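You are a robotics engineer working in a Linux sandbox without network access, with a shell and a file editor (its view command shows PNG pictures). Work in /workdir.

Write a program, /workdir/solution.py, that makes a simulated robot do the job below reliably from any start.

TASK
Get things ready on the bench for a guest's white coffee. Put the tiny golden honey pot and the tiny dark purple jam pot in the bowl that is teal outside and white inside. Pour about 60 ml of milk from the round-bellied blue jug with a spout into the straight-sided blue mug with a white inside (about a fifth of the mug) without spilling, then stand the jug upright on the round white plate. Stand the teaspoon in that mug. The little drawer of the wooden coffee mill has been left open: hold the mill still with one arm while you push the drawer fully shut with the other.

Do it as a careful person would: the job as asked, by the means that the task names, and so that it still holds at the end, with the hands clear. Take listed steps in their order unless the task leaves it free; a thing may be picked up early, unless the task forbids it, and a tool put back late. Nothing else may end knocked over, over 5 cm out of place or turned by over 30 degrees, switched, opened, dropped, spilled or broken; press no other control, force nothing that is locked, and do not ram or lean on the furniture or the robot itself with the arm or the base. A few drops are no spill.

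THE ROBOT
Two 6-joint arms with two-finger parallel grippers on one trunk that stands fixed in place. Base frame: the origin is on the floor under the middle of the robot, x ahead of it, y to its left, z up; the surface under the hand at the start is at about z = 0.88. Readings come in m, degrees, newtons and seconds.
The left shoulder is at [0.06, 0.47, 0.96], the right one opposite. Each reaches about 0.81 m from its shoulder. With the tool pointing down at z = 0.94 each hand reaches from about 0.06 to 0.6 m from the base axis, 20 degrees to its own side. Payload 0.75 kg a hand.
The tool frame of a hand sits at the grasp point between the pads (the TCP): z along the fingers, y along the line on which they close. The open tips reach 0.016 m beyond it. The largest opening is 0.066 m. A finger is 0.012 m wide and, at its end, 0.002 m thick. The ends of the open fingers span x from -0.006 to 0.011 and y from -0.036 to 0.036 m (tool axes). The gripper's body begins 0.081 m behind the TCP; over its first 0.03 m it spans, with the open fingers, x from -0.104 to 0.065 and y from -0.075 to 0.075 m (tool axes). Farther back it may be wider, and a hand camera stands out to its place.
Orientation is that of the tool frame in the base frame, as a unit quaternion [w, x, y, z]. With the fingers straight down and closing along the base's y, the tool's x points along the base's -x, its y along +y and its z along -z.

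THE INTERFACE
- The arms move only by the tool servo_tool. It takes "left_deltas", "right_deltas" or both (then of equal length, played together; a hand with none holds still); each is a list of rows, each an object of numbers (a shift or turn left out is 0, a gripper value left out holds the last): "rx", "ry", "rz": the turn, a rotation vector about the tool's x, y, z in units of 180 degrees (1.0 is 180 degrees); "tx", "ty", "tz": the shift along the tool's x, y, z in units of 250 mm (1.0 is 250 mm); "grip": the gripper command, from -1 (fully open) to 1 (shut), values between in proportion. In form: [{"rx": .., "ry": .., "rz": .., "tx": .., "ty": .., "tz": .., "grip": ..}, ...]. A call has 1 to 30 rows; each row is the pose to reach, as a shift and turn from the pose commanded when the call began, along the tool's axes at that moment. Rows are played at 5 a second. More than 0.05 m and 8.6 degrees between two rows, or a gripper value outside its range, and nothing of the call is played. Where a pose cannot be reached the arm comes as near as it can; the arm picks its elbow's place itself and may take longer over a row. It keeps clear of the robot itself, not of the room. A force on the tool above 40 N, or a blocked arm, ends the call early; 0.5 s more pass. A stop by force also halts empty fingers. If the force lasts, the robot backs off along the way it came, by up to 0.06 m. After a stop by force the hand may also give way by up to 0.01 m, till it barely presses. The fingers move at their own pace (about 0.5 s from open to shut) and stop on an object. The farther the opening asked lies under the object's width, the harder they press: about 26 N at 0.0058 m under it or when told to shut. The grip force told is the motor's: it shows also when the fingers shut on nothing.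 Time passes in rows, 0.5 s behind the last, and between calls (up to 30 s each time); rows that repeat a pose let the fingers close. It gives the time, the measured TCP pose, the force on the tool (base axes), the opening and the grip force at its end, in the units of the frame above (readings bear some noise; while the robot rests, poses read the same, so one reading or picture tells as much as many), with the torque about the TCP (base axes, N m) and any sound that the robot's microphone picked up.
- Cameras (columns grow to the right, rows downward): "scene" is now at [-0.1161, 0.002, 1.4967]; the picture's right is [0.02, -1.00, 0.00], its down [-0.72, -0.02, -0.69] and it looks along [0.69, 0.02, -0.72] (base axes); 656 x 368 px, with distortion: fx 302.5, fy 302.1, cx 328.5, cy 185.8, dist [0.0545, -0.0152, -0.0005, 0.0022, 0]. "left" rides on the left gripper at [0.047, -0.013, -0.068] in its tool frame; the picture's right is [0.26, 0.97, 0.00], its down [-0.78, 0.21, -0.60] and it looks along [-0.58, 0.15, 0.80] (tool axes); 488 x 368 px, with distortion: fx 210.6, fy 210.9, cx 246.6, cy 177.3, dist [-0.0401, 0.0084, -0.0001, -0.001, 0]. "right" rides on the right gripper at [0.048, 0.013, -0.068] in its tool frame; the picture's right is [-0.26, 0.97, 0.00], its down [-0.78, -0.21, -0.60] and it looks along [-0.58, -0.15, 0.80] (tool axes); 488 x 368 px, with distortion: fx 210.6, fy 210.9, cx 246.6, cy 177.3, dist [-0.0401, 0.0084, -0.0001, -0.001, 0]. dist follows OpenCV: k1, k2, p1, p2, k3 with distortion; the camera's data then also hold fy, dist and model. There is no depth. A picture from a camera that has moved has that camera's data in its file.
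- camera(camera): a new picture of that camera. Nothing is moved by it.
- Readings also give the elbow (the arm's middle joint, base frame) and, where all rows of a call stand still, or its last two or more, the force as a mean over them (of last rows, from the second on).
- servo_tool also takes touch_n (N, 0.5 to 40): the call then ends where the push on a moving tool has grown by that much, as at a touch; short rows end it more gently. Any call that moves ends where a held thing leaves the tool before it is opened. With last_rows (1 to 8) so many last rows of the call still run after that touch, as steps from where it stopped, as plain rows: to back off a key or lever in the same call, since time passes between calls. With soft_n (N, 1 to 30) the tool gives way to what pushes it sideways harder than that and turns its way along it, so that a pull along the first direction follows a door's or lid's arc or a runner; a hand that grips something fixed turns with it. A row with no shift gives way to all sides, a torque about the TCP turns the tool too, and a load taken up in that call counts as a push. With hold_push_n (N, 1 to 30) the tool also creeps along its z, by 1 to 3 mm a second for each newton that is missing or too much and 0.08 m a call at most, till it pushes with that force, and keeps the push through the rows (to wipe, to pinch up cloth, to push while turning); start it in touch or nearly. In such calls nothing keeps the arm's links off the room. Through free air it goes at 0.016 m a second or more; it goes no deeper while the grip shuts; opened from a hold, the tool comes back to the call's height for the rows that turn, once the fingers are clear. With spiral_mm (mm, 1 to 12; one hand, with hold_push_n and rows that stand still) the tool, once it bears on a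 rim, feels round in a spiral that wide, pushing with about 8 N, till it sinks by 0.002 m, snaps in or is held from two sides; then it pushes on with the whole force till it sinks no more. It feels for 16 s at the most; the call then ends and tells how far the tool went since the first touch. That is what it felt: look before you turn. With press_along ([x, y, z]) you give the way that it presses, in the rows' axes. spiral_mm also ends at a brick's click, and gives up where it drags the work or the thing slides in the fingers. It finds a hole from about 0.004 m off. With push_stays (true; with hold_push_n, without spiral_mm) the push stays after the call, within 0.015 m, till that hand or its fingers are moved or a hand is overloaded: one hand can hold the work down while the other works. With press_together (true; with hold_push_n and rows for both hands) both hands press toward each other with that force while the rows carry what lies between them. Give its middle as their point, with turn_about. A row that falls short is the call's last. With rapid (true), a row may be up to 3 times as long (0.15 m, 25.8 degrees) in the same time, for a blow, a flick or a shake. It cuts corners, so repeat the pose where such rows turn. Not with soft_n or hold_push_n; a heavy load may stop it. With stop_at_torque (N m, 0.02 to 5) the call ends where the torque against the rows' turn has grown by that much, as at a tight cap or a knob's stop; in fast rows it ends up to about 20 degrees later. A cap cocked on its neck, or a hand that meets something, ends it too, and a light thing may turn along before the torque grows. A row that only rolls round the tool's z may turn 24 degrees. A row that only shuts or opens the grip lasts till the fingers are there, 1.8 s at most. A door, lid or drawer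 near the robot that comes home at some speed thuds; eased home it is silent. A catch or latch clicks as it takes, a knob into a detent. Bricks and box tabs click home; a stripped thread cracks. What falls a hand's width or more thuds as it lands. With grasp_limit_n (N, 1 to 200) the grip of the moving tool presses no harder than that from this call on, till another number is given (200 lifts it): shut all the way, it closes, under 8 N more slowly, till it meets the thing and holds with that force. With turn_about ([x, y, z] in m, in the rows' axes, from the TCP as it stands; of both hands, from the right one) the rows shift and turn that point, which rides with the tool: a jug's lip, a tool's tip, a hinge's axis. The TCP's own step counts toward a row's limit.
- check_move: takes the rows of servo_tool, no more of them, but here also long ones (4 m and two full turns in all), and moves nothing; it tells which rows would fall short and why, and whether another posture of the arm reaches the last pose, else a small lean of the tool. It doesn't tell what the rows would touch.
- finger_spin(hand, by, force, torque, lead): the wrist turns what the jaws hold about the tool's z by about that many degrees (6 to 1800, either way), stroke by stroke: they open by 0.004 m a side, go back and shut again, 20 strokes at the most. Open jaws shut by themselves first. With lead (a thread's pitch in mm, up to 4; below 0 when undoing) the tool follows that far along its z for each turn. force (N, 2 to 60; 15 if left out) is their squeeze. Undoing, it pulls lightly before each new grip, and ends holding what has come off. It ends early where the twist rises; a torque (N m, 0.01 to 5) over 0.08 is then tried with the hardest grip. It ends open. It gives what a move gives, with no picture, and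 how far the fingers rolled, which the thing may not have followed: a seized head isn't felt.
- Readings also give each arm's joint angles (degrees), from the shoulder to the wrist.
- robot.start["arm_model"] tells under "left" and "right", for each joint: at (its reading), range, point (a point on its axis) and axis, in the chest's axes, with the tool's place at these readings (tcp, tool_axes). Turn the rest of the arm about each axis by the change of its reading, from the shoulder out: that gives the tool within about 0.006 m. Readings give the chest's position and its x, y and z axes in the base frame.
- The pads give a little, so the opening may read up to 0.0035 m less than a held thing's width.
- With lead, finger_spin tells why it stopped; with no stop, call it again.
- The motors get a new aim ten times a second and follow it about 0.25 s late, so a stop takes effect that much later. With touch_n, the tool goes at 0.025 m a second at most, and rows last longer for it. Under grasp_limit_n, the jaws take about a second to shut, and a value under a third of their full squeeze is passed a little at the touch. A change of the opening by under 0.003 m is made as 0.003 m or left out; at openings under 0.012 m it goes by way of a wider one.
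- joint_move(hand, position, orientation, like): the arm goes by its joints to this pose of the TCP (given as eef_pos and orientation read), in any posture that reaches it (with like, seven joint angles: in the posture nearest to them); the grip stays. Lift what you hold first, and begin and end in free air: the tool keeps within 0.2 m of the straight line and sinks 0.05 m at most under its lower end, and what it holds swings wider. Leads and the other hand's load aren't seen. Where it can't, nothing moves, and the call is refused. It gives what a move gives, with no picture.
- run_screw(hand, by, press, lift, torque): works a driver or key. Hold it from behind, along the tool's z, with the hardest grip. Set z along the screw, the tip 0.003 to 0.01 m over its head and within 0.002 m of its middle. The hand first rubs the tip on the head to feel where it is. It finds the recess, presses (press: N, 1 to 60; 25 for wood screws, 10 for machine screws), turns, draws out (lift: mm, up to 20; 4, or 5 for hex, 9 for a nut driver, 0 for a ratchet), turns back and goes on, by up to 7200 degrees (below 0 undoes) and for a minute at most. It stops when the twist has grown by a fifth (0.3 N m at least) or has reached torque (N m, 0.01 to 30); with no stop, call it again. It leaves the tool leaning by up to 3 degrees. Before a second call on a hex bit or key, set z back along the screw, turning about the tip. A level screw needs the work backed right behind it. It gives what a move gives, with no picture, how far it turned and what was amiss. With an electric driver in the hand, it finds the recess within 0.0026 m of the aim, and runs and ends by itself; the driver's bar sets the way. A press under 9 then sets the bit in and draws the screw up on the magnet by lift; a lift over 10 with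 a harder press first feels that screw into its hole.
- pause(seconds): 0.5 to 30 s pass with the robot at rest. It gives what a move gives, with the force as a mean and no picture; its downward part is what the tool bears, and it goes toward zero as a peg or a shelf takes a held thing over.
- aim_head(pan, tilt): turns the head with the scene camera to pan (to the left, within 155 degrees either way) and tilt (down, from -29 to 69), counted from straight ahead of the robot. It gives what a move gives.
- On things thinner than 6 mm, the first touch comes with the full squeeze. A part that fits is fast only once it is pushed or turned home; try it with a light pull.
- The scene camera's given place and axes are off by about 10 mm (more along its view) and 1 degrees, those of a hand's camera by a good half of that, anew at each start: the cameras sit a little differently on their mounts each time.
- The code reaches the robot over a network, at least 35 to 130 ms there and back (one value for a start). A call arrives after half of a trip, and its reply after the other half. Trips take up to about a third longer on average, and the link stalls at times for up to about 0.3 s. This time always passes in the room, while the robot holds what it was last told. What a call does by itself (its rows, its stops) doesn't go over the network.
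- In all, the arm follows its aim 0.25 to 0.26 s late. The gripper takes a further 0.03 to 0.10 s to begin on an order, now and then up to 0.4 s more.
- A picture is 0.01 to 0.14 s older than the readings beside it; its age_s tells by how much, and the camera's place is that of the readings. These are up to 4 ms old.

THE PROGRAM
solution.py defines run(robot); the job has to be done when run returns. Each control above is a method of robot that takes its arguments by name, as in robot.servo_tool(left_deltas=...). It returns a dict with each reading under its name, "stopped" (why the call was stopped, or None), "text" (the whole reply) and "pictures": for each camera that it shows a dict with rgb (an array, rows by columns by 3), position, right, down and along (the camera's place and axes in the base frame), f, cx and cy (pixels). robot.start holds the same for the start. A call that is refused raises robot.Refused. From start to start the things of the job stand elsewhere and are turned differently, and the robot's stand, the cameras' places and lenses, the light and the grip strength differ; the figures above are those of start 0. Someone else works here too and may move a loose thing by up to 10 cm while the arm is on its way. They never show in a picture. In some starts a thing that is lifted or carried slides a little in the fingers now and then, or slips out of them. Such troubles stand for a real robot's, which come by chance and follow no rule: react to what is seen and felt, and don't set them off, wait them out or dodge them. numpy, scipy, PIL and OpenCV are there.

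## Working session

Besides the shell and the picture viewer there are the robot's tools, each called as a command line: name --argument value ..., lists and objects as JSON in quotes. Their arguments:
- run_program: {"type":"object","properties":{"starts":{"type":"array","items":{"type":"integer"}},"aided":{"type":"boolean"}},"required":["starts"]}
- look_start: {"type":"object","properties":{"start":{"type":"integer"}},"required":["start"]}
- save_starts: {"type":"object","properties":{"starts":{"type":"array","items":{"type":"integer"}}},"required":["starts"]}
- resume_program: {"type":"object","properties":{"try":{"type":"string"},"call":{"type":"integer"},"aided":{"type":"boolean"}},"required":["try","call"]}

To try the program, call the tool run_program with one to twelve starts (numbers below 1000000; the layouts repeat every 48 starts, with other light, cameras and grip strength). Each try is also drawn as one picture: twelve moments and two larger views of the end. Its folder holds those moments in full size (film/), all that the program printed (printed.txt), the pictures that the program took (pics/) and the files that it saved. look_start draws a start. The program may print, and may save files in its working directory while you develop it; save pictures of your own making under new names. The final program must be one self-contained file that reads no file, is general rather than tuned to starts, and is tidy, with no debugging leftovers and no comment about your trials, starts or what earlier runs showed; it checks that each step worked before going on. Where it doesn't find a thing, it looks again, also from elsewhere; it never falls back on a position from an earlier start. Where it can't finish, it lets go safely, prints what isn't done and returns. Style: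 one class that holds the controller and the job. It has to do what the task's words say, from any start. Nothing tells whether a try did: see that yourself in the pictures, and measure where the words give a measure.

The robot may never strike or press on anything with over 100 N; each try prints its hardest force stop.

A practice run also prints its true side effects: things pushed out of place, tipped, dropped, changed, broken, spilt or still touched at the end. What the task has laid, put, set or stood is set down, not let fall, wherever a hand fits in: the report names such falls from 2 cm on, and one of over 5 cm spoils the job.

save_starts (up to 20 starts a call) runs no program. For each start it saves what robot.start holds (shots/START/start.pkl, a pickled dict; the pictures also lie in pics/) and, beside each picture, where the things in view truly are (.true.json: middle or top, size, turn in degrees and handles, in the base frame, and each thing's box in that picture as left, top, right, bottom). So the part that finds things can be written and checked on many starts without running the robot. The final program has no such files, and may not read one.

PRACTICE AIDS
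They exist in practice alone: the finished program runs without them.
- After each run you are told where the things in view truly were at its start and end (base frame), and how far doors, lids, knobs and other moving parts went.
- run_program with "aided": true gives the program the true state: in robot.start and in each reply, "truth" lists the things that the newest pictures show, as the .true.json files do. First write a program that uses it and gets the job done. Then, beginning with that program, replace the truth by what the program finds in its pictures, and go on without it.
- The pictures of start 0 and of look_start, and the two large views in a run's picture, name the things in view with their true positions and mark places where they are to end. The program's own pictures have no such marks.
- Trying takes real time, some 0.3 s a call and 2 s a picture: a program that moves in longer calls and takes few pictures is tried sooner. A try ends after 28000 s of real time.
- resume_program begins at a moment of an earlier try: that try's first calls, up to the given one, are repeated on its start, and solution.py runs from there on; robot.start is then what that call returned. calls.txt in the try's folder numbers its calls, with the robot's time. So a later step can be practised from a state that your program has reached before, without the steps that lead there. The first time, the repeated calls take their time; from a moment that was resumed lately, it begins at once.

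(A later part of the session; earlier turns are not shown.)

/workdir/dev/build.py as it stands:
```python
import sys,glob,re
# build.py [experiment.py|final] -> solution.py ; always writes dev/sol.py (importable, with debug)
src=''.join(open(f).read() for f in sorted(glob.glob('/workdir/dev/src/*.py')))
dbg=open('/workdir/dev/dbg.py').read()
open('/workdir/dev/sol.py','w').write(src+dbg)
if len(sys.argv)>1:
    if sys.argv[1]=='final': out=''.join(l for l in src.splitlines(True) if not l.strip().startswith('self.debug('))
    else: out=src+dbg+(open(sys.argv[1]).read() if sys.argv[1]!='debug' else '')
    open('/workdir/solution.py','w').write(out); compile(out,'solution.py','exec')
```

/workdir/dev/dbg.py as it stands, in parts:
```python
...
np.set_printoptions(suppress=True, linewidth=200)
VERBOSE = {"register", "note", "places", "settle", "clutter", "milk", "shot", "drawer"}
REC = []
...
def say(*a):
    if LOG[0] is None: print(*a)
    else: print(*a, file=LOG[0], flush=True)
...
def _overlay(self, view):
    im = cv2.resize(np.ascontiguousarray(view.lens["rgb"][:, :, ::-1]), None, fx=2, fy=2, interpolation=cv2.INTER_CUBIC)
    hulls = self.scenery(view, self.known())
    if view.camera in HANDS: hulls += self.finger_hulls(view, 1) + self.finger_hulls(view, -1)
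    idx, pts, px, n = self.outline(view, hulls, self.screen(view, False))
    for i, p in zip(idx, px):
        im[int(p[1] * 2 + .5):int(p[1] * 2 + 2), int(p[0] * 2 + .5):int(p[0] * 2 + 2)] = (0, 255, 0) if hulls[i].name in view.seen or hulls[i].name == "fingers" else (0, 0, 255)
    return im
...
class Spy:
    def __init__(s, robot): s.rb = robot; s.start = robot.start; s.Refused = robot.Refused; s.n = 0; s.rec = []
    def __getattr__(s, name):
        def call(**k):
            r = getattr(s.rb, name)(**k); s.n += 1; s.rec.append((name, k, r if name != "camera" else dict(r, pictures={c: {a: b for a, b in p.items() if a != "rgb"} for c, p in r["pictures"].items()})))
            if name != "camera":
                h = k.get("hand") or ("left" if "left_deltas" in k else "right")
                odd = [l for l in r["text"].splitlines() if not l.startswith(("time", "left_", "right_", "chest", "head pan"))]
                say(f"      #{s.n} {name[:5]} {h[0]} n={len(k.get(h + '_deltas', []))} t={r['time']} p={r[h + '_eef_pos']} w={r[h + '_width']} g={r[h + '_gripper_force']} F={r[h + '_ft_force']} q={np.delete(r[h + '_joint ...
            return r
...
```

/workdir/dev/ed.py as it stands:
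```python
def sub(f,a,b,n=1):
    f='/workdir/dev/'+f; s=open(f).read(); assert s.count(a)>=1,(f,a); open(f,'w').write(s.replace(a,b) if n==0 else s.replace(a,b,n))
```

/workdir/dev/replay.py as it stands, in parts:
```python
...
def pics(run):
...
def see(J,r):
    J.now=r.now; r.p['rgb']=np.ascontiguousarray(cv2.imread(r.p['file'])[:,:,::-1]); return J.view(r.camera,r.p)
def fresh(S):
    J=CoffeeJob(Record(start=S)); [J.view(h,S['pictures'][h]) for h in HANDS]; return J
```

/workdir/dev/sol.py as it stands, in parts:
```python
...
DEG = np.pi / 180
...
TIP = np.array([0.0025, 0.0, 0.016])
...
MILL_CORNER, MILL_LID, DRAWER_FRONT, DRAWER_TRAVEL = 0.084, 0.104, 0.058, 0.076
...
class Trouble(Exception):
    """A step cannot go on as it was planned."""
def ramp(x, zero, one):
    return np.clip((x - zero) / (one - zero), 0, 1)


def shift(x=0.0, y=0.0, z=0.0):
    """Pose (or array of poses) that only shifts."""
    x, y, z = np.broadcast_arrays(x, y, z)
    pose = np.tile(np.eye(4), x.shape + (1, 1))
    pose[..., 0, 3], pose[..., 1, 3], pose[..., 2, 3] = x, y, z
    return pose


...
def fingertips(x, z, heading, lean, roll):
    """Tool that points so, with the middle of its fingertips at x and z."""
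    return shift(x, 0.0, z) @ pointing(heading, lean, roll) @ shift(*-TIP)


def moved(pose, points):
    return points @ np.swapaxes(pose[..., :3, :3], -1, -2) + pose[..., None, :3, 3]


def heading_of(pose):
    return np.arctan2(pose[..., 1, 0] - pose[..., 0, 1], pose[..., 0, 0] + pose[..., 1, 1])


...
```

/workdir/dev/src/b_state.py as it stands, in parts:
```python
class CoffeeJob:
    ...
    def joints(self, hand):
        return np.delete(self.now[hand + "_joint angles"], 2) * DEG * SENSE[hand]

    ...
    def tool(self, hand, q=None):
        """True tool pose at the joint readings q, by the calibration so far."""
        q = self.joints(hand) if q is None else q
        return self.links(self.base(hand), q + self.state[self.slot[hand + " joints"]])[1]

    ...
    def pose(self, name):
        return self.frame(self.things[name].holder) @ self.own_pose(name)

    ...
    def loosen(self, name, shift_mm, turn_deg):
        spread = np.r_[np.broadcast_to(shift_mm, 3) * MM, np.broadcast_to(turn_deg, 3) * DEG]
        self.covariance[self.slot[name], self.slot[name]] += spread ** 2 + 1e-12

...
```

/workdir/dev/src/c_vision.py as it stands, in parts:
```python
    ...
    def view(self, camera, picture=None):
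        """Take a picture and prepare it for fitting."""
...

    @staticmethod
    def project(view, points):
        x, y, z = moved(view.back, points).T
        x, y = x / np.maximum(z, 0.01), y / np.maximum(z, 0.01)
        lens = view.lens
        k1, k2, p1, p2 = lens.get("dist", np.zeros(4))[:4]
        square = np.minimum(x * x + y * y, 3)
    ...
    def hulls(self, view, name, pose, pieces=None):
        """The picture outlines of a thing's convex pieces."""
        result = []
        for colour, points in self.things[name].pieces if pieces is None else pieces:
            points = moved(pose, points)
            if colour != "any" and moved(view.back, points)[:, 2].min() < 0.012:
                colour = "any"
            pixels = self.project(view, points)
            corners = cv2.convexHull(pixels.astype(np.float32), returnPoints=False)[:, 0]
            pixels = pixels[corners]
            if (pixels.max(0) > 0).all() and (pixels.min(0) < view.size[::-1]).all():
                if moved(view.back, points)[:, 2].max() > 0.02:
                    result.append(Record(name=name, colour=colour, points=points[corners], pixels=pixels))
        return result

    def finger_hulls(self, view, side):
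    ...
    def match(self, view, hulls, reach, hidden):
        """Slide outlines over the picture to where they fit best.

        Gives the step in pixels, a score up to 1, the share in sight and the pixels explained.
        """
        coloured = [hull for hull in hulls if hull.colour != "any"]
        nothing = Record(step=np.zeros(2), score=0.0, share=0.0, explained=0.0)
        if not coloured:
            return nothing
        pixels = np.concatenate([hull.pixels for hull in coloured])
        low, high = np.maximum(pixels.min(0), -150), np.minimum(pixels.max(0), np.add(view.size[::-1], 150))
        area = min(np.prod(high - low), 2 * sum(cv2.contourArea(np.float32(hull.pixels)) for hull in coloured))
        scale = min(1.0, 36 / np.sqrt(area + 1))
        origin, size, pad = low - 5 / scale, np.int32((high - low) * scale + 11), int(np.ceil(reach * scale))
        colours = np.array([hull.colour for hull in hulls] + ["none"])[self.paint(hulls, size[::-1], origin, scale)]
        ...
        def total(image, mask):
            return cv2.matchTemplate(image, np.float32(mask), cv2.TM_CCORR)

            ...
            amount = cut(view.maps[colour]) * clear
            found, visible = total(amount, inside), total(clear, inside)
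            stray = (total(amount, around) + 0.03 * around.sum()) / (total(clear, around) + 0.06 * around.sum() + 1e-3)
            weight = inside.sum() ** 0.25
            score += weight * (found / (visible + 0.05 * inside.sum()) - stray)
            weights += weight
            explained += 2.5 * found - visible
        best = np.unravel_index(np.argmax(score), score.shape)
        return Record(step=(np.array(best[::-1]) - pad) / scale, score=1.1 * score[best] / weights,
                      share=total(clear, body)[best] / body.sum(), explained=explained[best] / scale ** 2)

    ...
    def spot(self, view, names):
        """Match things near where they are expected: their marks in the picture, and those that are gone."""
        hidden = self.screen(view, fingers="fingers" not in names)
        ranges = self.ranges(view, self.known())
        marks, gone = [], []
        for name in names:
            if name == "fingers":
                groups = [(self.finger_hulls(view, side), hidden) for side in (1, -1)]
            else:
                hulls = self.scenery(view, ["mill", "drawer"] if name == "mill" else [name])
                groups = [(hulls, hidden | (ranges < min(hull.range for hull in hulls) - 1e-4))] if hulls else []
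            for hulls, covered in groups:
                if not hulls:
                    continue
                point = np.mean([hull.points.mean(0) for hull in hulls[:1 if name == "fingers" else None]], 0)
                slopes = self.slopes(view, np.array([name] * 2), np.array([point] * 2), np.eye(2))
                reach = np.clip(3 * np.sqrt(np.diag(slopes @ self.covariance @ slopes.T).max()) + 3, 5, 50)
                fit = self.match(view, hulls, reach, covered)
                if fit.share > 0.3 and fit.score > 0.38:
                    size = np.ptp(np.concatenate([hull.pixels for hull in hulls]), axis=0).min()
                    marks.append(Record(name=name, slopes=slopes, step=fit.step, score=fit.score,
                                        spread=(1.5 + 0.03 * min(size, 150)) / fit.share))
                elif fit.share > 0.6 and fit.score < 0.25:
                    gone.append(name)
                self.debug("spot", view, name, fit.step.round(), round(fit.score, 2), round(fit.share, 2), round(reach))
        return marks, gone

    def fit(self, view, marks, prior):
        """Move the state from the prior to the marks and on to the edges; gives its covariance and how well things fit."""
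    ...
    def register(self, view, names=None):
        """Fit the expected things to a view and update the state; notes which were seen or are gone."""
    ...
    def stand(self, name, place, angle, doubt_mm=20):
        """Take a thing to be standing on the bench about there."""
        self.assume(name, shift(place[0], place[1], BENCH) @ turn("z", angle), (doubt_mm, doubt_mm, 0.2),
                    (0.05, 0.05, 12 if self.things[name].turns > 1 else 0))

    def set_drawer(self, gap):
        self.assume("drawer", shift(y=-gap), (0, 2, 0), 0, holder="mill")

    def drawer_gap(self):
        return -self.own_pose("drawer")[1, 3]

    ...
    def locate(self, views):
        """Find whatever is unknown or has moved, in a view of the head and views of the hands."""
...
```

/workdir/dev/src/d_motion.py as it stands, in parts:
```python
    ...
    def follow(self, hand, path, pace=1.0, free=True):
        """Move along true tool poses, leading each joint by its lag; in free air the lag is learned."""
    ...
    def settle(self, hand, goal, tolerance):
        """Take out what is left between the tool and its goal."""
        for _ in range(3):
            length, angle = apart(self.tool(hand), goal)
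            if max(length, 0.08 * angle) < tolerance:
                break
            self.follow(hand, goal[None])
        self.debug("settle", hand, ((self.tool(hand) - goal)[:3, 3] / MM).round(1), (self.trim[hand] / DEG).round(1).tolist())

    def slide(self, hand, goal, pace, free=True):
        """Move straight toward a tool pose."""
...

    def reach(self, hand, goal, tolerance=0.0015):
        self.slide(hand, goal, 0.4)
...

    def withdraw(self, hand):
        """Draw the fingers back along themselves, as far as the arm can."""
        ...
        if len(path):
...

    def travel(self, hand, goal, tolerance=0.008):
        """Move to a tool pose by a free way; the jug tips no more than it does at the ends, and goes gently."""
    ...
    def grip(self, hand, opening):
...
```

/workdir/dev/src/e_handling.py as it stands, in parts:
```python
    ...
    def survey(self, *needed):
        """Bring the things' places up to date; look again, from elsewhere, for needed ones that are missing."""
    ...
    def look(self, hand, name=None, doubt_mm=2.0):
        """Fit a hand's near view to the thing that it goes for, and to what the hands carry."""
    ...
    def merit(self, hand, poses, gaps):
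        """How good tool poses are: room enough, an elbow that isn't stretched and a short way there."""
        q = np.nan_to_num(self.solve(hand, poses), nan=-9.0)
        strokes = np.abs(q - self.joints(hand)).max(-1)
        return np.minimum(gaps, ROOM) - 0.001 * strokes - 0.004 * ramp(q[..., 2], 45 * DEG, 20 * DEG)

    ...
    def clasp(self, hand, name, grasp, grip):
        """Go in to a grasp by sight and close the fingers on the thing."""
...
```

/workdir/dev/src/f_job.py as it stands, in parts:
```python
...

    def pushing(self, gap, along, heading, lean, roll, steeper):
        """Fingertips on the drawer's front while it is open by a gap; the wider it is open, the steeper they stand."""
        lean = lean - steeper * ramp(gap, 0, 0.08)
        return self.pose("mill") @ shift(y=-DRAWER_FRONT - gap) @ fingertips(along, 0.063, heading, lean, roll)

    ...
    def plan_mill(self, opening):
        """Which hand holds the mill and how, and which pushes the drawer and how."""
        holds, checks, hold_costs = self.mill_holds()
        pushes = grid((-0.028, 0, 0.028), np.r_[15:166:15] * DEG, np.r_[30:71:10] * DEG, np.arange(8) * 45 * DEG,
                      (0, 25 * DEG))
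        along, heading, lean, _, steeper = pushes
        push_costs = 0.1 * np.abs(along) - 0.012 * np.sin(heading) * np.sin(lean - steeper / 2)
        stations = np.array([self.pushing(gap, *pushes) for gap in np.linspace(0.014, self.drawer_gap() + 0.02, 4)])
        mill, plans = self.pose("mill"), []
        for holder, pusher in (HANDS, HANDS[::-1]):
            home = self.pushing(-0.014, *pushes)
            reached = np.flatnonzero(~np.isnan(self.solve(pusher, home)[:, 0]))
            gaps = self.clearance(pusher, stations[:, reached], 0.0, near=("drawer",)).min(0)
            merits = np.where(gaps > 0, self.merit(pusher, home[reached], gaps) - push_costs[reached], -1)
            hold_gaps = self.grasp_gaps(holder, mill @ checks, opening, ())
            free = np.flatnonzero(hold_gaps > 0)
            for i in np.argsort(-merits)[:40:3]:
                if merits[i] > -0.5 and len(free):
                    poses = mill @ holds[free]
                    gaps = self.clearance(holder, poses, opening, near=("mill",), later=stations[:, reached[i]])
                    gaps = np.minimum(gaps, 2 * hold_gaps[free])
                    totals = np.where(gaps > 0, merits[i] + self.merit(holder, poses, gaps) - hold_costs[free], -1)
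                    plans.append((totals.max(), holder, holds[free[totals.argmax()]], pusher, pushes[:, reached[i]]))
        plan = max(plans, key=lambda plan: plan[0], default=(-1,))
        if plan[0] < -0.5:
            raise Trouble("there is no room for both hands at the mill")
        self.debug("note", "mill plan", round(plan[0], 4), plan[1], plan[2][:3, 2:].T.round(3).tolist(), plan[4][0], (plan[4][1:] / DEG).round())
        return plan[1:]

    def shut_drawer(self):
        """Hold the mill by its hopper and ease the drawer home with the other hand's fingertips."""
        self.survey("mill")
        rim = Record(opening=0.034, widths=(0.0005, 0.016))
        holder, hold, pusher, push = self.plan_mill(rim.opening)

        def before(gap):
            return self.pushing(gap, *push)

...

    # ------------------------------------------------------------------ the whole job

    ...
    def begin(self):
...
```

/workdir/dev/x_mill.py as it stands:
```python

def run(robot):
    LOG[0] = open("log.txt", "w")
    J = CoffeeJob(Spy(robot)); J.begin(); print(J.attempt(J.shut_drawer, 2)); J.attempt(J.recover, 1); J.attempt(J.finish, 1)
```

View /workdir/dev/v.png

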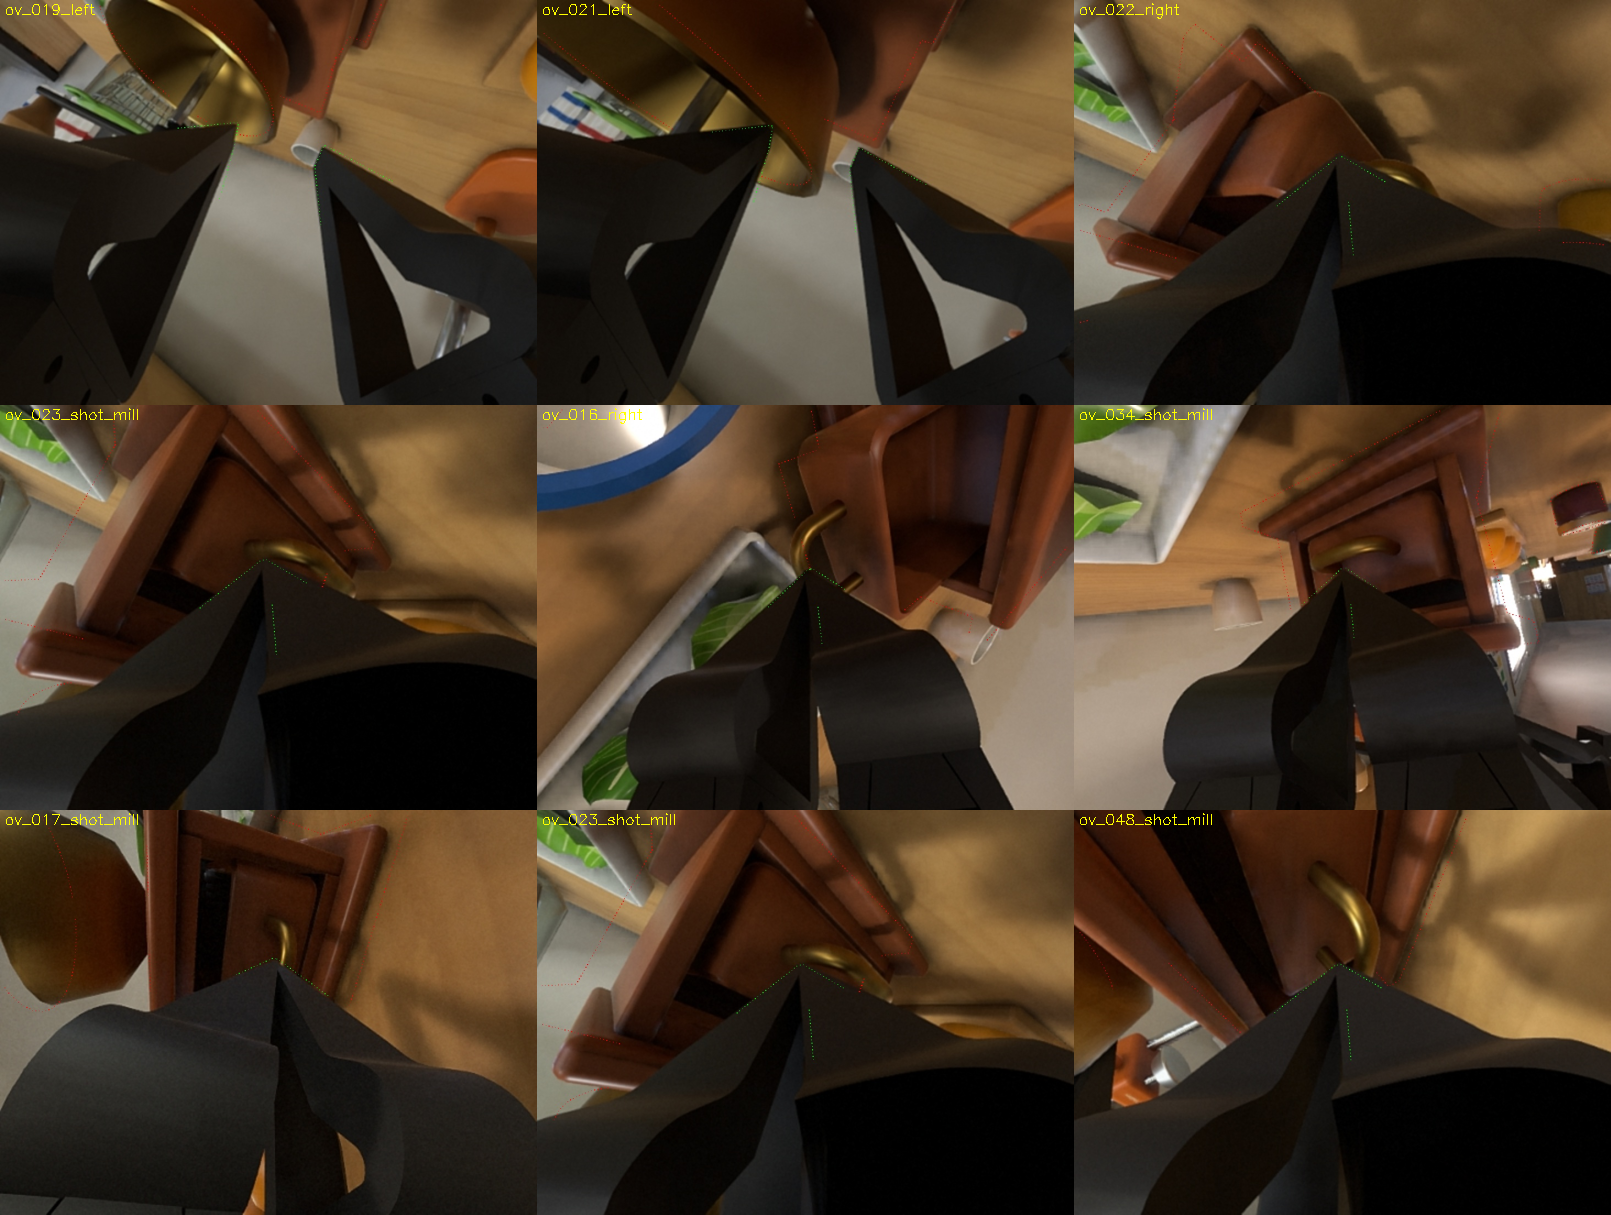

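```bash
cd /workdir/dev; export OMP_NUM_THREADS=1; python3 - <<'E'
from ed import sub
sub('src/c_vision.py','''        Gives the step in pixels, a score up to 1, the share in sight and the pixels explained.
''','''        Gives the step in pixels, a score up to 1, the share and the pixels in sight, and the pixels explained.
''')
sub('src/c_vision.py','score=0.0, share=0.0, explained=0.0)','score=0.0, share=0.0, area=0.0, explained=0.0)')
sub('src/c_vision.py','''        return Record(step=(np.array(best[::-1]) - pad) / scale, score=1.1 * score[best] / weights,
                      share=total(clear, body)[best] / body.sum(), explained=explained[best] / scale ** 2)''',
'''        in_sight = total(clear, body)[best]
        return Record(step=(np.array(best[::-1]) - pad) / scale, score=1.1 * score[best] / weights,
                      share=in_sight / body.sum(), area=in_sight / scale ** 2, explained=explained[best] / scale ** 2)''')
sub('src/c_vision.py','if fit.share > 0.3 and fit.score > 0.38:','if (fit.share > 0.3 or fit.area > 5000) and fit.score > 0.38:')
E
python3 build.py; cat > t_near.py <<'E'
from replay import *
sol.VERBOSE.update(['spot'])
out=[]
for run,ns in (('014_start0',(8,10,12,16)),('014_start23',(8,11,16,21)),('014_start42',(15,21,26)),('014_start47',(8,14,19,24))):
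    S,R=pics(run); J=fresh(S); sol.VERBOSE.clear(); J.locate([see(J,r) for r in R[:3]])
    if run=='014_start42': J.things['mill'].pose=None; J.locate([see(J,r) for r in R[4:7]])
    sol.VERBOSE.update(['spot'])
    for k,r in enumerate([r for r in R if r.n in ns]):
        p=J.pose('mill'); J.loosen('mill',(3,3,0) if k else (8,8,0),(0,0,2)); v=J.register(see(J,r),['mill']); d=np.linalg.inv(p)@J.pose('mill')
        print(run,r.n,r.camera,{k:round(float(x),2) for k,x in v.seen.items()},v.gone,(d[:2,3]*1e3).round(1),(heading_of(d)/DEG).round(1))
        out.append(cv2.resize(sol._overlay(J,v),None,fx=.45,fy=.45,interpolation=cv2.INTER_AREA))
out+=[out[0]*0]*(-len(out)%4)
cv2.imwrite('v.png',np.vstack([np.hstack(out[i:i+4]) for i in range(0,len(out),4)]))
E
python3 t_near.py
```

```text
    spot left fingers [  9. -13.] 0.94 1.0 40
    spot left fingers [  0. -19.] 0.83 1.0 47
    spot right fingers [13. -4.] 0.82 1.0 48
    spot right fingers [-11.   4.] 0.95 1.0 42
    spot left mill [0. 0.] 0.68 0.23 44
014_start0 8 left {'mill': 0.79} [] [-1.   5.3] 0.6
    spot left mill [  0. -11.] 0.62 0.21 17
014_start0 10 left {'mill': 0.75} [] [-0.4 -0.9] -0.0
    spot left mill [  0. -14.] 0.64 0.22 21
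014_start0 12 left {'mill': 0.56} [] [-0.3 -0.4] -0.2
    spot right mill [ 26. -26.] 0.26 0.59 34
014_start0 16 right {} [] [0. 0.] 0.0
    spot left fingers [13. -9.] 0.9 1.0 40
    spot left fingers [-11. -21.] 0.8 1.0 47
    spot right fingers [ 2. 11.] 0.65 1.0 48
    spot right fingers [ 7. 11.] 0.91 1.0 41
    spot left mill [15. -8.] 0.72 0.38 34
014_start23 8 left {'drawer': 0.87, 'mill': 0.57} [] [ 7.4 11.7] -2.1
    spot left mill [0. 0.] 0.72 0.37 15
014_start23 11 left {'drawer': 0.81, 'mill': 0.52} [] [-1.3  1. ] 0.3
    spot left mill [  0. -11.] 0.7 0.31 17
014_start23 16 left {'drawer': 0.7, 'mill': 0.48} [] [ 0.3 -0. ] 0.1
    spot right mill [ 0. -9.] 0.65 0.6 44
014_start23 21 right {'drawer': 0.56, 'mill': 0.44} [] [-2.5 -3.7] 3.0
    spot left fingers [0. 6.] 0.89 1.0 40
    spot left fingers [-11.   6.] 0.93 1.0 47
    spot right fingers [13.  7.] 0.7 1.0 48
    spot right fingers [-11.  11.] 0.97 1.0 41
    spot right mill [0. 0.] 0.73 0.24 34
014_start42 15 right {'mill': 0.71} [] [ 1.7 -1.6] 1.4
    spot right mill [-10. -10.] 0.69 0.21 16
014_start42 21 right {'mill': 0.53} [] [2.2 1.1] -1.2
    spot right mill [  0. -13.] 0.61 0.19 19
014_start42 26 right {'mill': 0.46} [] [ 1.6 -0. ] -0.8
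    spot left fingers [ 4. -2.] 0.91 1.0 40
    spot left fingers [-6. -8.] 0.88 1.0 47
    spot right fingers [0. 6.] 0.69 1.0 48
    spot right fingers [-4.  2.] 0.76 1.0 41
    spot right mill [0. 8.] 0.77 0.53 50
014_start47 8 right {'mill': 0.74} [] [-0.4  5.6] -0.3
    spot right mill [-9.  9.] 0.67 0.48 21
014_start47 14 right {'mill': 0.7} [] [ 0.9 -0.4] -0.1
    spot right mill [-11.   0.] 0.63 0.37 24
014_start47 19 right {'mill': 0.7} [] [ 0.5 -0.4] -0.1
    spot left mill [ -7. -22.] 0.74 0.77 43
014_start47 24 left {'drawer': 0.4, 'mill': 0.53} [] [ 3.3 -1.5] 1.3
```

View /workdir/dev/v.png

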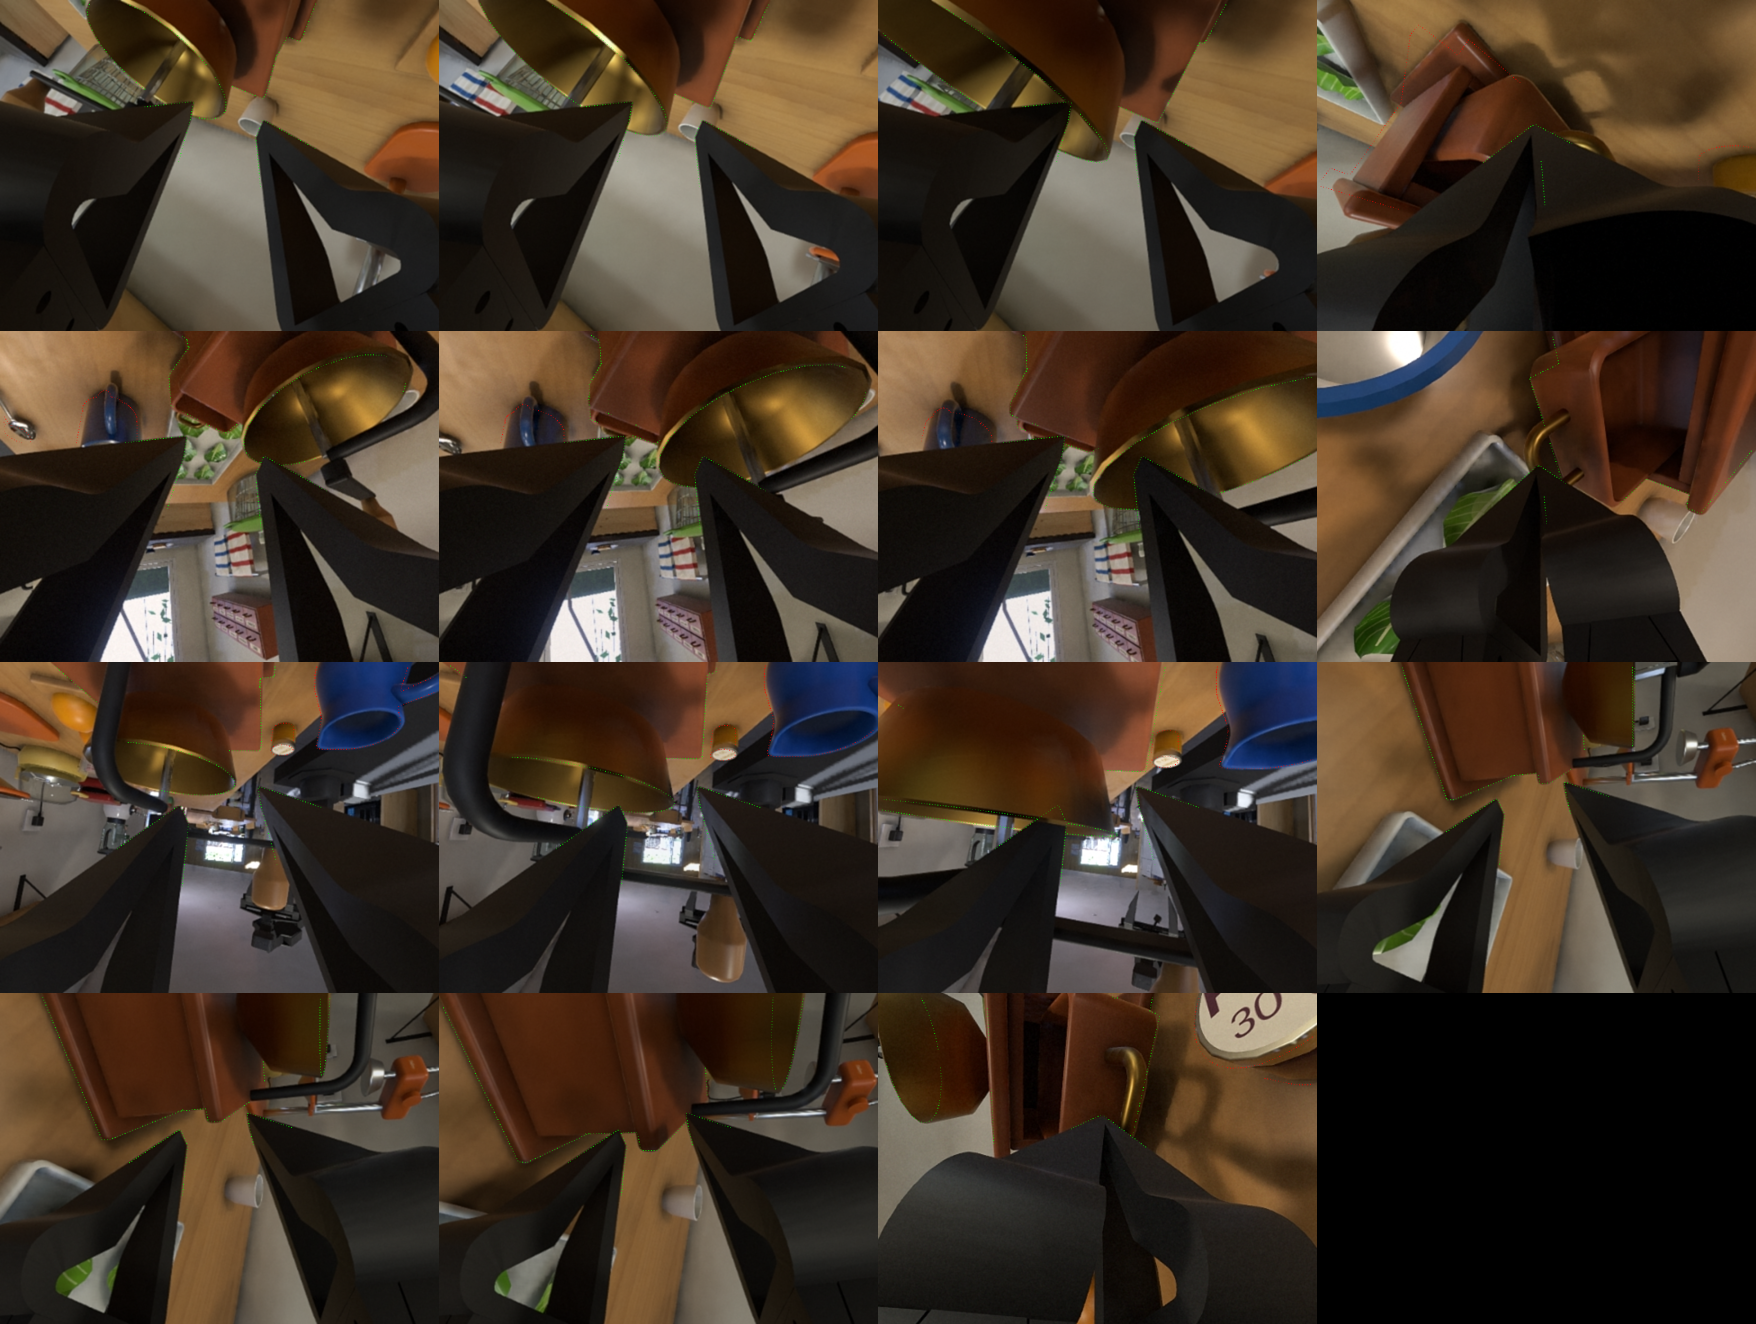

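```bash
cd /workdir/dev; export OMP_NUM_THREADS=1; python3 - <<'E'
from ed import sub
sub('src/c_vision.py','''        result = []
        for colour, points in self.things[name].pieces if pieces is None else pieces:
            points = moved(pose, points)
            if colour != "any" and moved(view.back, points)[:, 2].min() < 0.012:
                colour = "any"
''','''        result, eye = [], (view.pose - pose)[:3, 3] @ pose[:3, 2]
        for colour, points in self.things[name].pieces if pieces is None else pieces:
            from_below = np.ptp(points[:, 2]) == 0 and eye < points[0, 2]
            points = moved(pose, points)
            if colour != "any" and (from_below or moved(view.back, points)[:, 2].min() < 0.012):
                colour = "any"
''')
sub('src/e_handling.py','0.004 * ramp(q[..., 2], 45 * DEG, 20 * DEG)','0.012 * ramp(q[..., 2], 46 * DEG, 22 * DEG)')
sub('src/d_motion.py','''        """Take out what is left between the tool and its goal."""
''','''        """Take out what is left between the tool and its goal; a stretched arm is allowed more."""
        tolerance += 0.0015 * ramp(self.joints(hand)[2], 60 * DEG, 35 * DEG)
''')
s=open('src/f_job.py').read()
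a=s.index('    def pushing(self'); b=s.index('    @staticmethod\n    def mill_holds')
s=s[:a]+'''    @staticmethod
    def pushing(gap, along, heading, lean, roll, steeper):
        """Fingertips on the drawer's front while it is open by a gap; the wider it is open, the steeper they stand."""
        return shift(y=-DRAWER_FRONT - gap) @ fingertips(along, 0.062, heading, lean - steeper * ramp(gap, 0, 0.08), roll)

'''+s[b:]
s=s.replace('''        stations = np.array([self.pushing(gap, *pushes) for gap in np.linspace(0.014, self.drawer_gap() + 0.02, 4)])
        mill, plans = self.pose("mill"), []
''','''        mill, plans = self.pose("mill"), []
        stations = mill @ [self.pushing(gap, *pushes) for gap in np.linspace(0.014, self.drawer_gap() + 0.015, 4)]
''').replace('home = self.pushing(-0.014, *pushes)','home = mill @ self.pushing(-0.012, *pushes)')
a=s.index('    def shut_drawer(self'); b=s.index('    # ------------------------------------------------------------------ the whole job')
s=s[:a]+'''    def track_mill(self, hand):
        self.loosen("mill", (2, 2, 0), (0, 0, 2))
        self.look(hand)
        return self.pose("mill")

    def push_home(self, holder, pusher, push):
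        """Ease the drawer in, step by step, till the holding hand's camera sees the mill begin to give way."""
        self.opening[pusher] = 0.0
        gap = self.drawer_gap() + 0.012
        self.travel(pusher, shift(z=0.025) @ self.pose("mill") @ self.pushing(gap + 0.015, *push))
        self.reach(pusher, self.track_mill(pusher) @ self.pushing(gap, *push), 0.002)
        self.settle(pusher, self.track_mill(pusher) @ self.pushing(gap, *push), 0.002)
        mill = self.track_mill(holder)
        for goal in np.r_[np.arange(0.034, 0.003, -0.008), 0, -0.004, -0.008, -0.012]:
            if goal < gap:
                self.follow(pusher, mill @ self.pushing(np.linspace(gap, goal, 8)[1:], *push), 0.15, free=False)
                gap = goal
                self.set_drawer(max(gap, 0))
                given = (np.linalg.inv(mill) @ self.track_mill(holder) @ shift(y=-DRAWER_FRONT))[1, 3] + DRAWER_FRONT
                left = -DRAWER_FRONT - (np.linalg.inv(self.pose("mill")) @ self.tool(pusher) @ shift(*TIP))[1, 3]
                self.debug("note", "pushed", round(goal, 4), "given", round(given, 4), "left", round(left, 4))
                if given > (0.002 if left < 0.004 else 0.005):
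                    break
        self.slide(pusher, shift(z=0.01) @ mill @ self.pushing(max(gap, 0) + 0.018, *push), 0.3, free=False)
        self.set_drawer(0)

    def shut_drawer(self):
        """Hold the mill by its hopper or its lid and push the drawer home with the other hand's fingertips."""
        self.survey("mill")
        pinch = Record(opening=0.034, widths=(0.0005, 0.02))
        holder, hold, pusher, push = self.plan_mill(pinch.opening)
        self.clasp(holder, "mill", hold, pinch)
        self.track_mill(holder)
        self.push_home(holder, pusher, push)
        self.debug("shot", pusher, "mill")
        self.grip(holder, pinch.opening)
        self.withdraw(holder)
        self.survey("mill")
        self.debug("note", "drawer gap", round(self.drawer_gap(), 4))
        if self.drawer_gap() > 0.018:
            raise Trouble("the drawer is still open")

'''+s[b:]
open('src/f_job.py','w').write(s)
sub('dbg.py','''            return r
        return call''','''            if name != "camera" and "truth" in s.start and s.watch:
                T = s.rb.camera(camera="scene").get("truth", [])
                say("        TRUE", *[f"{t['name'][-6:]} {t.get('centre')} y{t.get('yaw')} t{t.get('tilt')}" if "now" not in t else f"{t['name'][-6:]} {t['now']}" for t in T if s.watch in t["name"]])
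            return r
        return call''')
sub('dbg.py','s.n = 0;','s.n = 0; s.watch = None;')
sub('dbg.py','"milk", "shot", "drawer"}','"milk", "shot"}')
sub('dbg.py','odd = [l for l in r["text"].splitlines() if not l.startswith(("time", "left_", "right_", "chest", "head pan"))]','odd = [l for l in r["text"].splitlines() if not l.startswith(("time", "left_", "right_", "chest", "head pan")) and "joints allow" not in l and "truth" not in l]')
sub('x_mill.py','J.begin();','J.begin(); J.robot.watch = "mill";')
E
python3 build.py x_mill.py; python3 t_job.py 0 47 23 42 16 8
```

```text
0 t=176 cpu=3 q3=34 J l 0.0122 [310.  -8. S l M 0.0327 le 
47 t=174 cpu=2 q3=49 J l 0.0042 [320. -32. S l M 0.0254 ri 
23 t=175 cpu=2 q3=42 J l 0.0097 [330. -24. S l M 0.0257 le 
42 t=155 cpu=2 q3=44 J  0.0066 [340. -24. S l M 0.0258 ri 
16 t=160 cpu=3 q3=38 J  0.0133 [40.  0. S l M 0.0339 le 
8 t=176 cpu=3 q3=34 J l 0.0128 [60.  0. S l M 0.0284 le 
```

run_program --starts '[0,47,3,16]' --aided true

```text
start 0: the program ran to its end; ended at 58 s after 76 calls; force stops 0; side effects: none; picture: runs/015_start0/film.png
truly, at the start (base frame, m): small honey pot middle [0.404, 0.206, 0.9], turned -120.0 degrees; bowl top [0.385, 0.44, 0.887], turned 82.0 degrees; small jam pot middle [0.434, 0.305, 0.9], turned -142.0 degrees; milk jug middle [0.275, 0.084, 0.93], turned 44.0 degrees; blue mug middle [0.385, -0.109, 0.924], turned -5.0 degrees; plate top [0.333, -0.389, 0.885], turned 92.0 degrees; coffee mill middle [0.553, 0.026, 0.978], turned -101.0 degrees; coffee mill drawer middle [0.484, 0.04, 0.921], slid to 0.06 (shut 0.0, open 0.075); teaspoon middle [0.27, -0.15, 0.887], turned -90.0 degrees; mug top [0.366, -0.107, 0.886], turned -5.0 degrees; coffee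 mill crank middle [0.541, -0.033, 1.101], turned to 0.0 degrees (shut 0.0, open 360.0); orange half middle [0.531, 0.238, 0.912], turned 8.0 degrees; orange half middle [0.529, 0.321, 0.912], turned -67.0 degrees; lettuce leaf middle [0.527, -0.128, 0.894], turned -92.0 degrees; teal breakfast bowl middle [0.385, 0.44, 0.911], turned 82.0 degrees; lettuce leaf middle [0.528, -0.22, 0.894], turned -89.0 degrees
truly, at the end (base frame, m): small honey pot middle [0.404, 0.206, 0.9], turned -120.0 degrees; bowl top [0.385, 0.44, 0.887], turned 82.0 degrees; small jam pot middle [0.434, 0.305, 0.9], turned -142.0 degrees; milk jug middle [0.275, 0.084, 0.93], turned 44.0 degrees; blue mug middle [0.385, -0.109, 0.924], turned -5.0 degrees; plate top [0.333, -0.389, 0.885], turned 92.0 degrees; coffee mill middle [0.556, 0.029, 0.978], turned -101.0 degrees; coffee mill drawer middle [0.545, 0.031, 0.921], slid to 0.0 (shut 0.0, open 0.075); teaspoon middle [0.27, -0.15, 0.887], turned -90.0 degrees; mug top [0.366, -0.107, 0.886], turned -5.0 degrees; plate middle [0.333, -0.389, 0.891], turned 92.0 degrees; teal breakfast bowl middle [0.385, 0.44, 0.911], turned 82.0 degrees; orange half middle [0.529, 0.321, 0.912], turned -67.0 degrees; orange half middle [0.53, 0.403, 0.912], turned 58.0 degrees; lettuce leaf middle [0.529, -0.313, 0.893], turned -90.0 degrees; orange half middle [0.531, 0.238, 0.912], turned 8.0 degrees
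truly, parts that move: coffee mill drawer slides from 0 (shut) to 75 (open) mm: 60 at the start, -0 to 60.2 on the way, 0 at the end; coffee mill crank turns from 0 (shut) to 360 (open) degrees: 0 at the start, 0 to 0.5 on the way, 0.5 at the end
True

start 47: the program ran to its end; ended at 51 s after 66 calls; force stops 0; side effects: none; picture: runs/015_start47/film.png
truly, at the start (base frame, m): small honey pot middle [0.344, 0.368, 0.9], turned 88.0 degrees; bowl top [0.379, 0.491, 0.887], turned 101.0 degrees; small jam pot middle [0.433, 0.181, 0.9], turned -177.0 degrees; milk jug middle [0.428, 0.03, 0.93], turned 0.0 degrees; blue mug middle [0.466, -0.071, 0.924], turned -170.0 degrees; plate top [0.46, -0.26, 0.885], turned 0.0 degrees; coffee mill middle [0.603, 0.114, 0.978], turned -125.0 degrees; coffee mill drawer middle [0.545, 0.154, 0.921], slid to 0.06 (shut 0.0, open 0.075); teaspoon middle [0.37, -0.1, 0.887], turned -90.0 degrees; mug top [0.484, -0.068, 0.886], turned -170.0 degrees; coffee mill crank middle [0.569, 0.064, 1.101], turned to 0.0 degrees (shut 0.0, open 360.0); plate middle [0.46, -0.26, 0.891], turned 0.0 degrees; teal breakfast bowl middle [0.379, 0.491, 0.911], turned 101.0 degrees; orange half middle [0.631, 0.288, 0.912], turned 8.0 degrees
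truly, at the end (base frame, m): small honey pot middle [0.344, 0.368, 0.9], turned 88.0 degrees; bowl top [0.379, 0.491, 0.887], turned 101.0 degrees; small jam pot middle [0.433, 0.181, 0.9], turned -177.0 degrees; milk jug middle [0.428, 0.03, 0.93], turned 0.0 degrees; blue mug middle [0.466, -0.071, 0.924], turned -170.0 degrees; plate top [0.46, -0.26, 0.885], turned 0.0 degrees; coffee mill middle [0.609, 0.11, 0.978], turned -125.0 degrees; coffee mill drawer middle [0.597, 0.119, 0.921], slid to 0.0037 (shut 0.0, open 0.075); teaspoon middle [0.37, -0.1, 0.887], turned -90.0 degrees; mug top [0.484, -0.068, 0.886], turned -170.0 degrees; teal breakfast bowl middle [0.379, 0.491, 0.911], turned 101.0 degrees; plate middle [0.46, -0.26, 0.891], turned 0.0 degrees; coffee mill crank middle [0.574, 0.061, 1.101], turned to -0.0 degrees (shut 0.0, open 360.0); orange half middle [0.629, 0.371, 0.912], turned -67.0 degrees; orange half middle [0.631, 0.288, 0.912], turned 8.0 degrees
truly, parts that move: coffee mill drawer slides from 0 (shut) to 75 (open) mm: 60 at the start, -0 to 60 on the way, 3.7 at the end; coffee mill crank turns from 0 (shut) to 360 (open) degrees: 0 at the start, 0 to 0 on the way, -0 at the end
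True

start 3: the program ran to its end; ended at 55 s after 74 calls; force stops 0; side effects: none; picture: runs/015_start3/film.png
truly, at the start (base frame, m): small honey pot middle [0.375, 0.299, 0.9], turned 166.0 degrees; bowl top [0.362, 0.439, 0.887], turned 68.0 degrees; small jam pot middle [0.318, 0.138, 0.9], turned -79.0 degrees; milk jug middle [0.328, -0.02, 0.93], turned 0.0 degrees; blue mug middle [0.381, -0.139, 0.924], turned -171.0 degrees; plate top [0.36, -0.31, 0.885], turned 0.0 degrees; coffee mill middle [0.505, 0.061, 0.978], turned -25.0 degrees; coffee mill drawer middle [0.475, -0.003, 0.921], slid to 0.06 (shut 0.0, open 0.075); teaspoon middle [0.27, -0.15, 0.887], turned -90.0 degrees; mug top [0.399, -0.136, 0.886], turned -171.0 degrees; coffee mill crank middle [0.56, 0.036, 1.101], turned to 0.0 degrees (shut 0.0, open 360.0); plate middle [0.36, -0.31, 0.891], turned 0.0 degrees; lettuce leaf middle [0.527, -0.128, 0.894], turned -92.0 degrees; lettuce leaf middle [0.528, -0.22, 0.894], turned -89.0 degrees; orange half middle [0.531, 0.238, 0.912], turned 8.0 degrees; tray of washed lettuce middle [0.565, -0.22, 0.892], turned -90.0 degrees
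truly, at the end (base frame, m): small honey pot middle [0.375, 0.299, 0.9], turned 166.0 degrees; bowl top [0.362, 0.439, 0.887], turned 68.0 degrees; small jam pot middle [0.318, 0.138, 0.9], turned -79.0 degrees; milk jug middle [0.328, -0.02, 0.93], turned 0.0 degrees; blue mug middle [0.381, -0.139, 0.924], turned -171.0 degrees; plate top [0.36, -0.31, 0.885], turned 0.0 degrees; coffee mill middle [0.51, 0.067, 0.978], turned -21.0 degrees; coffee mill drawer middle [0.506, 0.057, 0.921], slid to 0.0 (shut 0.0, open 0.075); teaspoon middle [0.27, -0.15, 0.887], turned -90.0 degrees; mug top [0.399, -0.136, 0.886], turned -171.0 degrees; teal breakfast bowl middle [0.362, 0.439, 0.911], turned 68.0 degrees; plate middle [0.36, -0.31, 0.891], turned 0.0 degrees; orange half middle [0.529, 0.321, 0.912], turned -67.0 degrees; orange half middle [0.53, 0.403, 0.912], turned 58.0 degrees; lettuce leaf middle [0.529, -0.313, 0.893], turned -90.0 degrees; orange half middle [0.531, 0.238, 0.912], turned 8.0 degrees
truly, parts that move: coffee mill drawer slides from 0 (shut) to 75 (open) mm: 60 at the start, -0 to 60 on the way, 0 at the end; coffee mill crank turns from 0 (shut) to 360 (open) degrees: 0 at the start, -0.1 to 0 on the way, -0 at the end
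True

start 16: the program ran to its end; ended at 39 s after 41 calls; force stops 0; side effects: none; picture: runs/015_start16/film.png
truly, at the start (base frame, m): small honey pot middle [0.327, 0.236, 0.9], turned -85.0 degrees; bowl top [0.312, 0.43, 0.887], turned -43.0 degrees; small jam pot middle [0.391, 0.206, 0.9], turned -60.0 degrees; milk jug middle [0.292, 0.029, 0.93], turned 166.0 degrees; blue mug middle [0.39, -0.155, 0.924], turned -6.0 degrees; plate top [0.344, -0.362, 0.885], turned -83.0 degrees; coffee mill middle [0.501, 0.078, 0.978], turned -96.0 degrees; coffee mill drawer middle [0.431, 0.085, 0.921], slid to 0.06 (shut 0.0, open 0.075); teaspoon middle [0.27, -0.15, 0.887], turned -90.0 degrees; mug top [0.371, -0.153, 0.886], turned -6.0 degrees; coffee mill crank middle [0.495, 0.018, 1.101], turned to 0.0 degrees (shut 0.0, open 360.0); lettuce leaf middle [0.527, -0.128, 0.894], turned -92.0 degrees; plate middle [0.344, -0.362, 0.891], turned -83.0 degrees; orange half middle [0.531, 0.238, 0.912], turned 8.0 degrees; lettuce leaf middle [0.528, -0.22, 0.894], turned -89.0 degrees; teal breakfast bowl middle [0.312, 0.43, 0.911], turned -43.0 degrees
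truly, at the end (base frame, m): small honey pot middle [0.327, 0.236, 0.9], turned -85.0 degrees; bowl top [0.312, 0.43, 0.887], turned -43.0 degrees; small jam pot middle [0.391, 0.206, 0.9], turned -60.0 degrees; milk jug middle [0.292, 0.029, 0.93], turned 166.0 degrees; blue mug middle [0.39, -0.155, 0.924], turned -6.0 degrees; plate top [0.344, -0.362, 0.885], turned -83.0 degrees; coffee mill middle [0.504, 0.075, 0.978], turned -98.0 degrees; coffee mill drawer middle [0.434, 0.086, 0.921], slid to 0.0596 (shut 0.0, open 0.075); teaspoon middle [0.27, -0.15, 0.887], turned -90.0 degrees; teal breakfast bowl middle [0.312, 0.43, 0.911], turned -43.0 degrees; plate middle [0.344, -0.362, 0.891], turned -83.0 degrees; orange half middle [0.529, 0.321, 0.912], turned -67.0 degrees; orange half middle [0.53, 0.403, 0.912], turned 58.0 degrees; lettuce leaf middle [0.529, -0.313, 0.893], turned -90.0 degrees; orange half middle [0.531, 0.238, 0.912], turned 8.0 degrees; lettuce leaf middle [0.528, -0.22, 0.894], turned -89.0 degrees
truly, parts that move: coffee mill drawer slides from 0 (shut) to 75 (open) mm: 60 at the start, 59.6 to 60 on the way, 59.6 at the end; coffee mill crank turns from 0 (shut) to 360 (open) degrees: 0 at the start, -1 to 0 on the way, -1 at the end
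At 19 s: the left arm has no free way.
At 34 s: the mill is not where it was.
False
```

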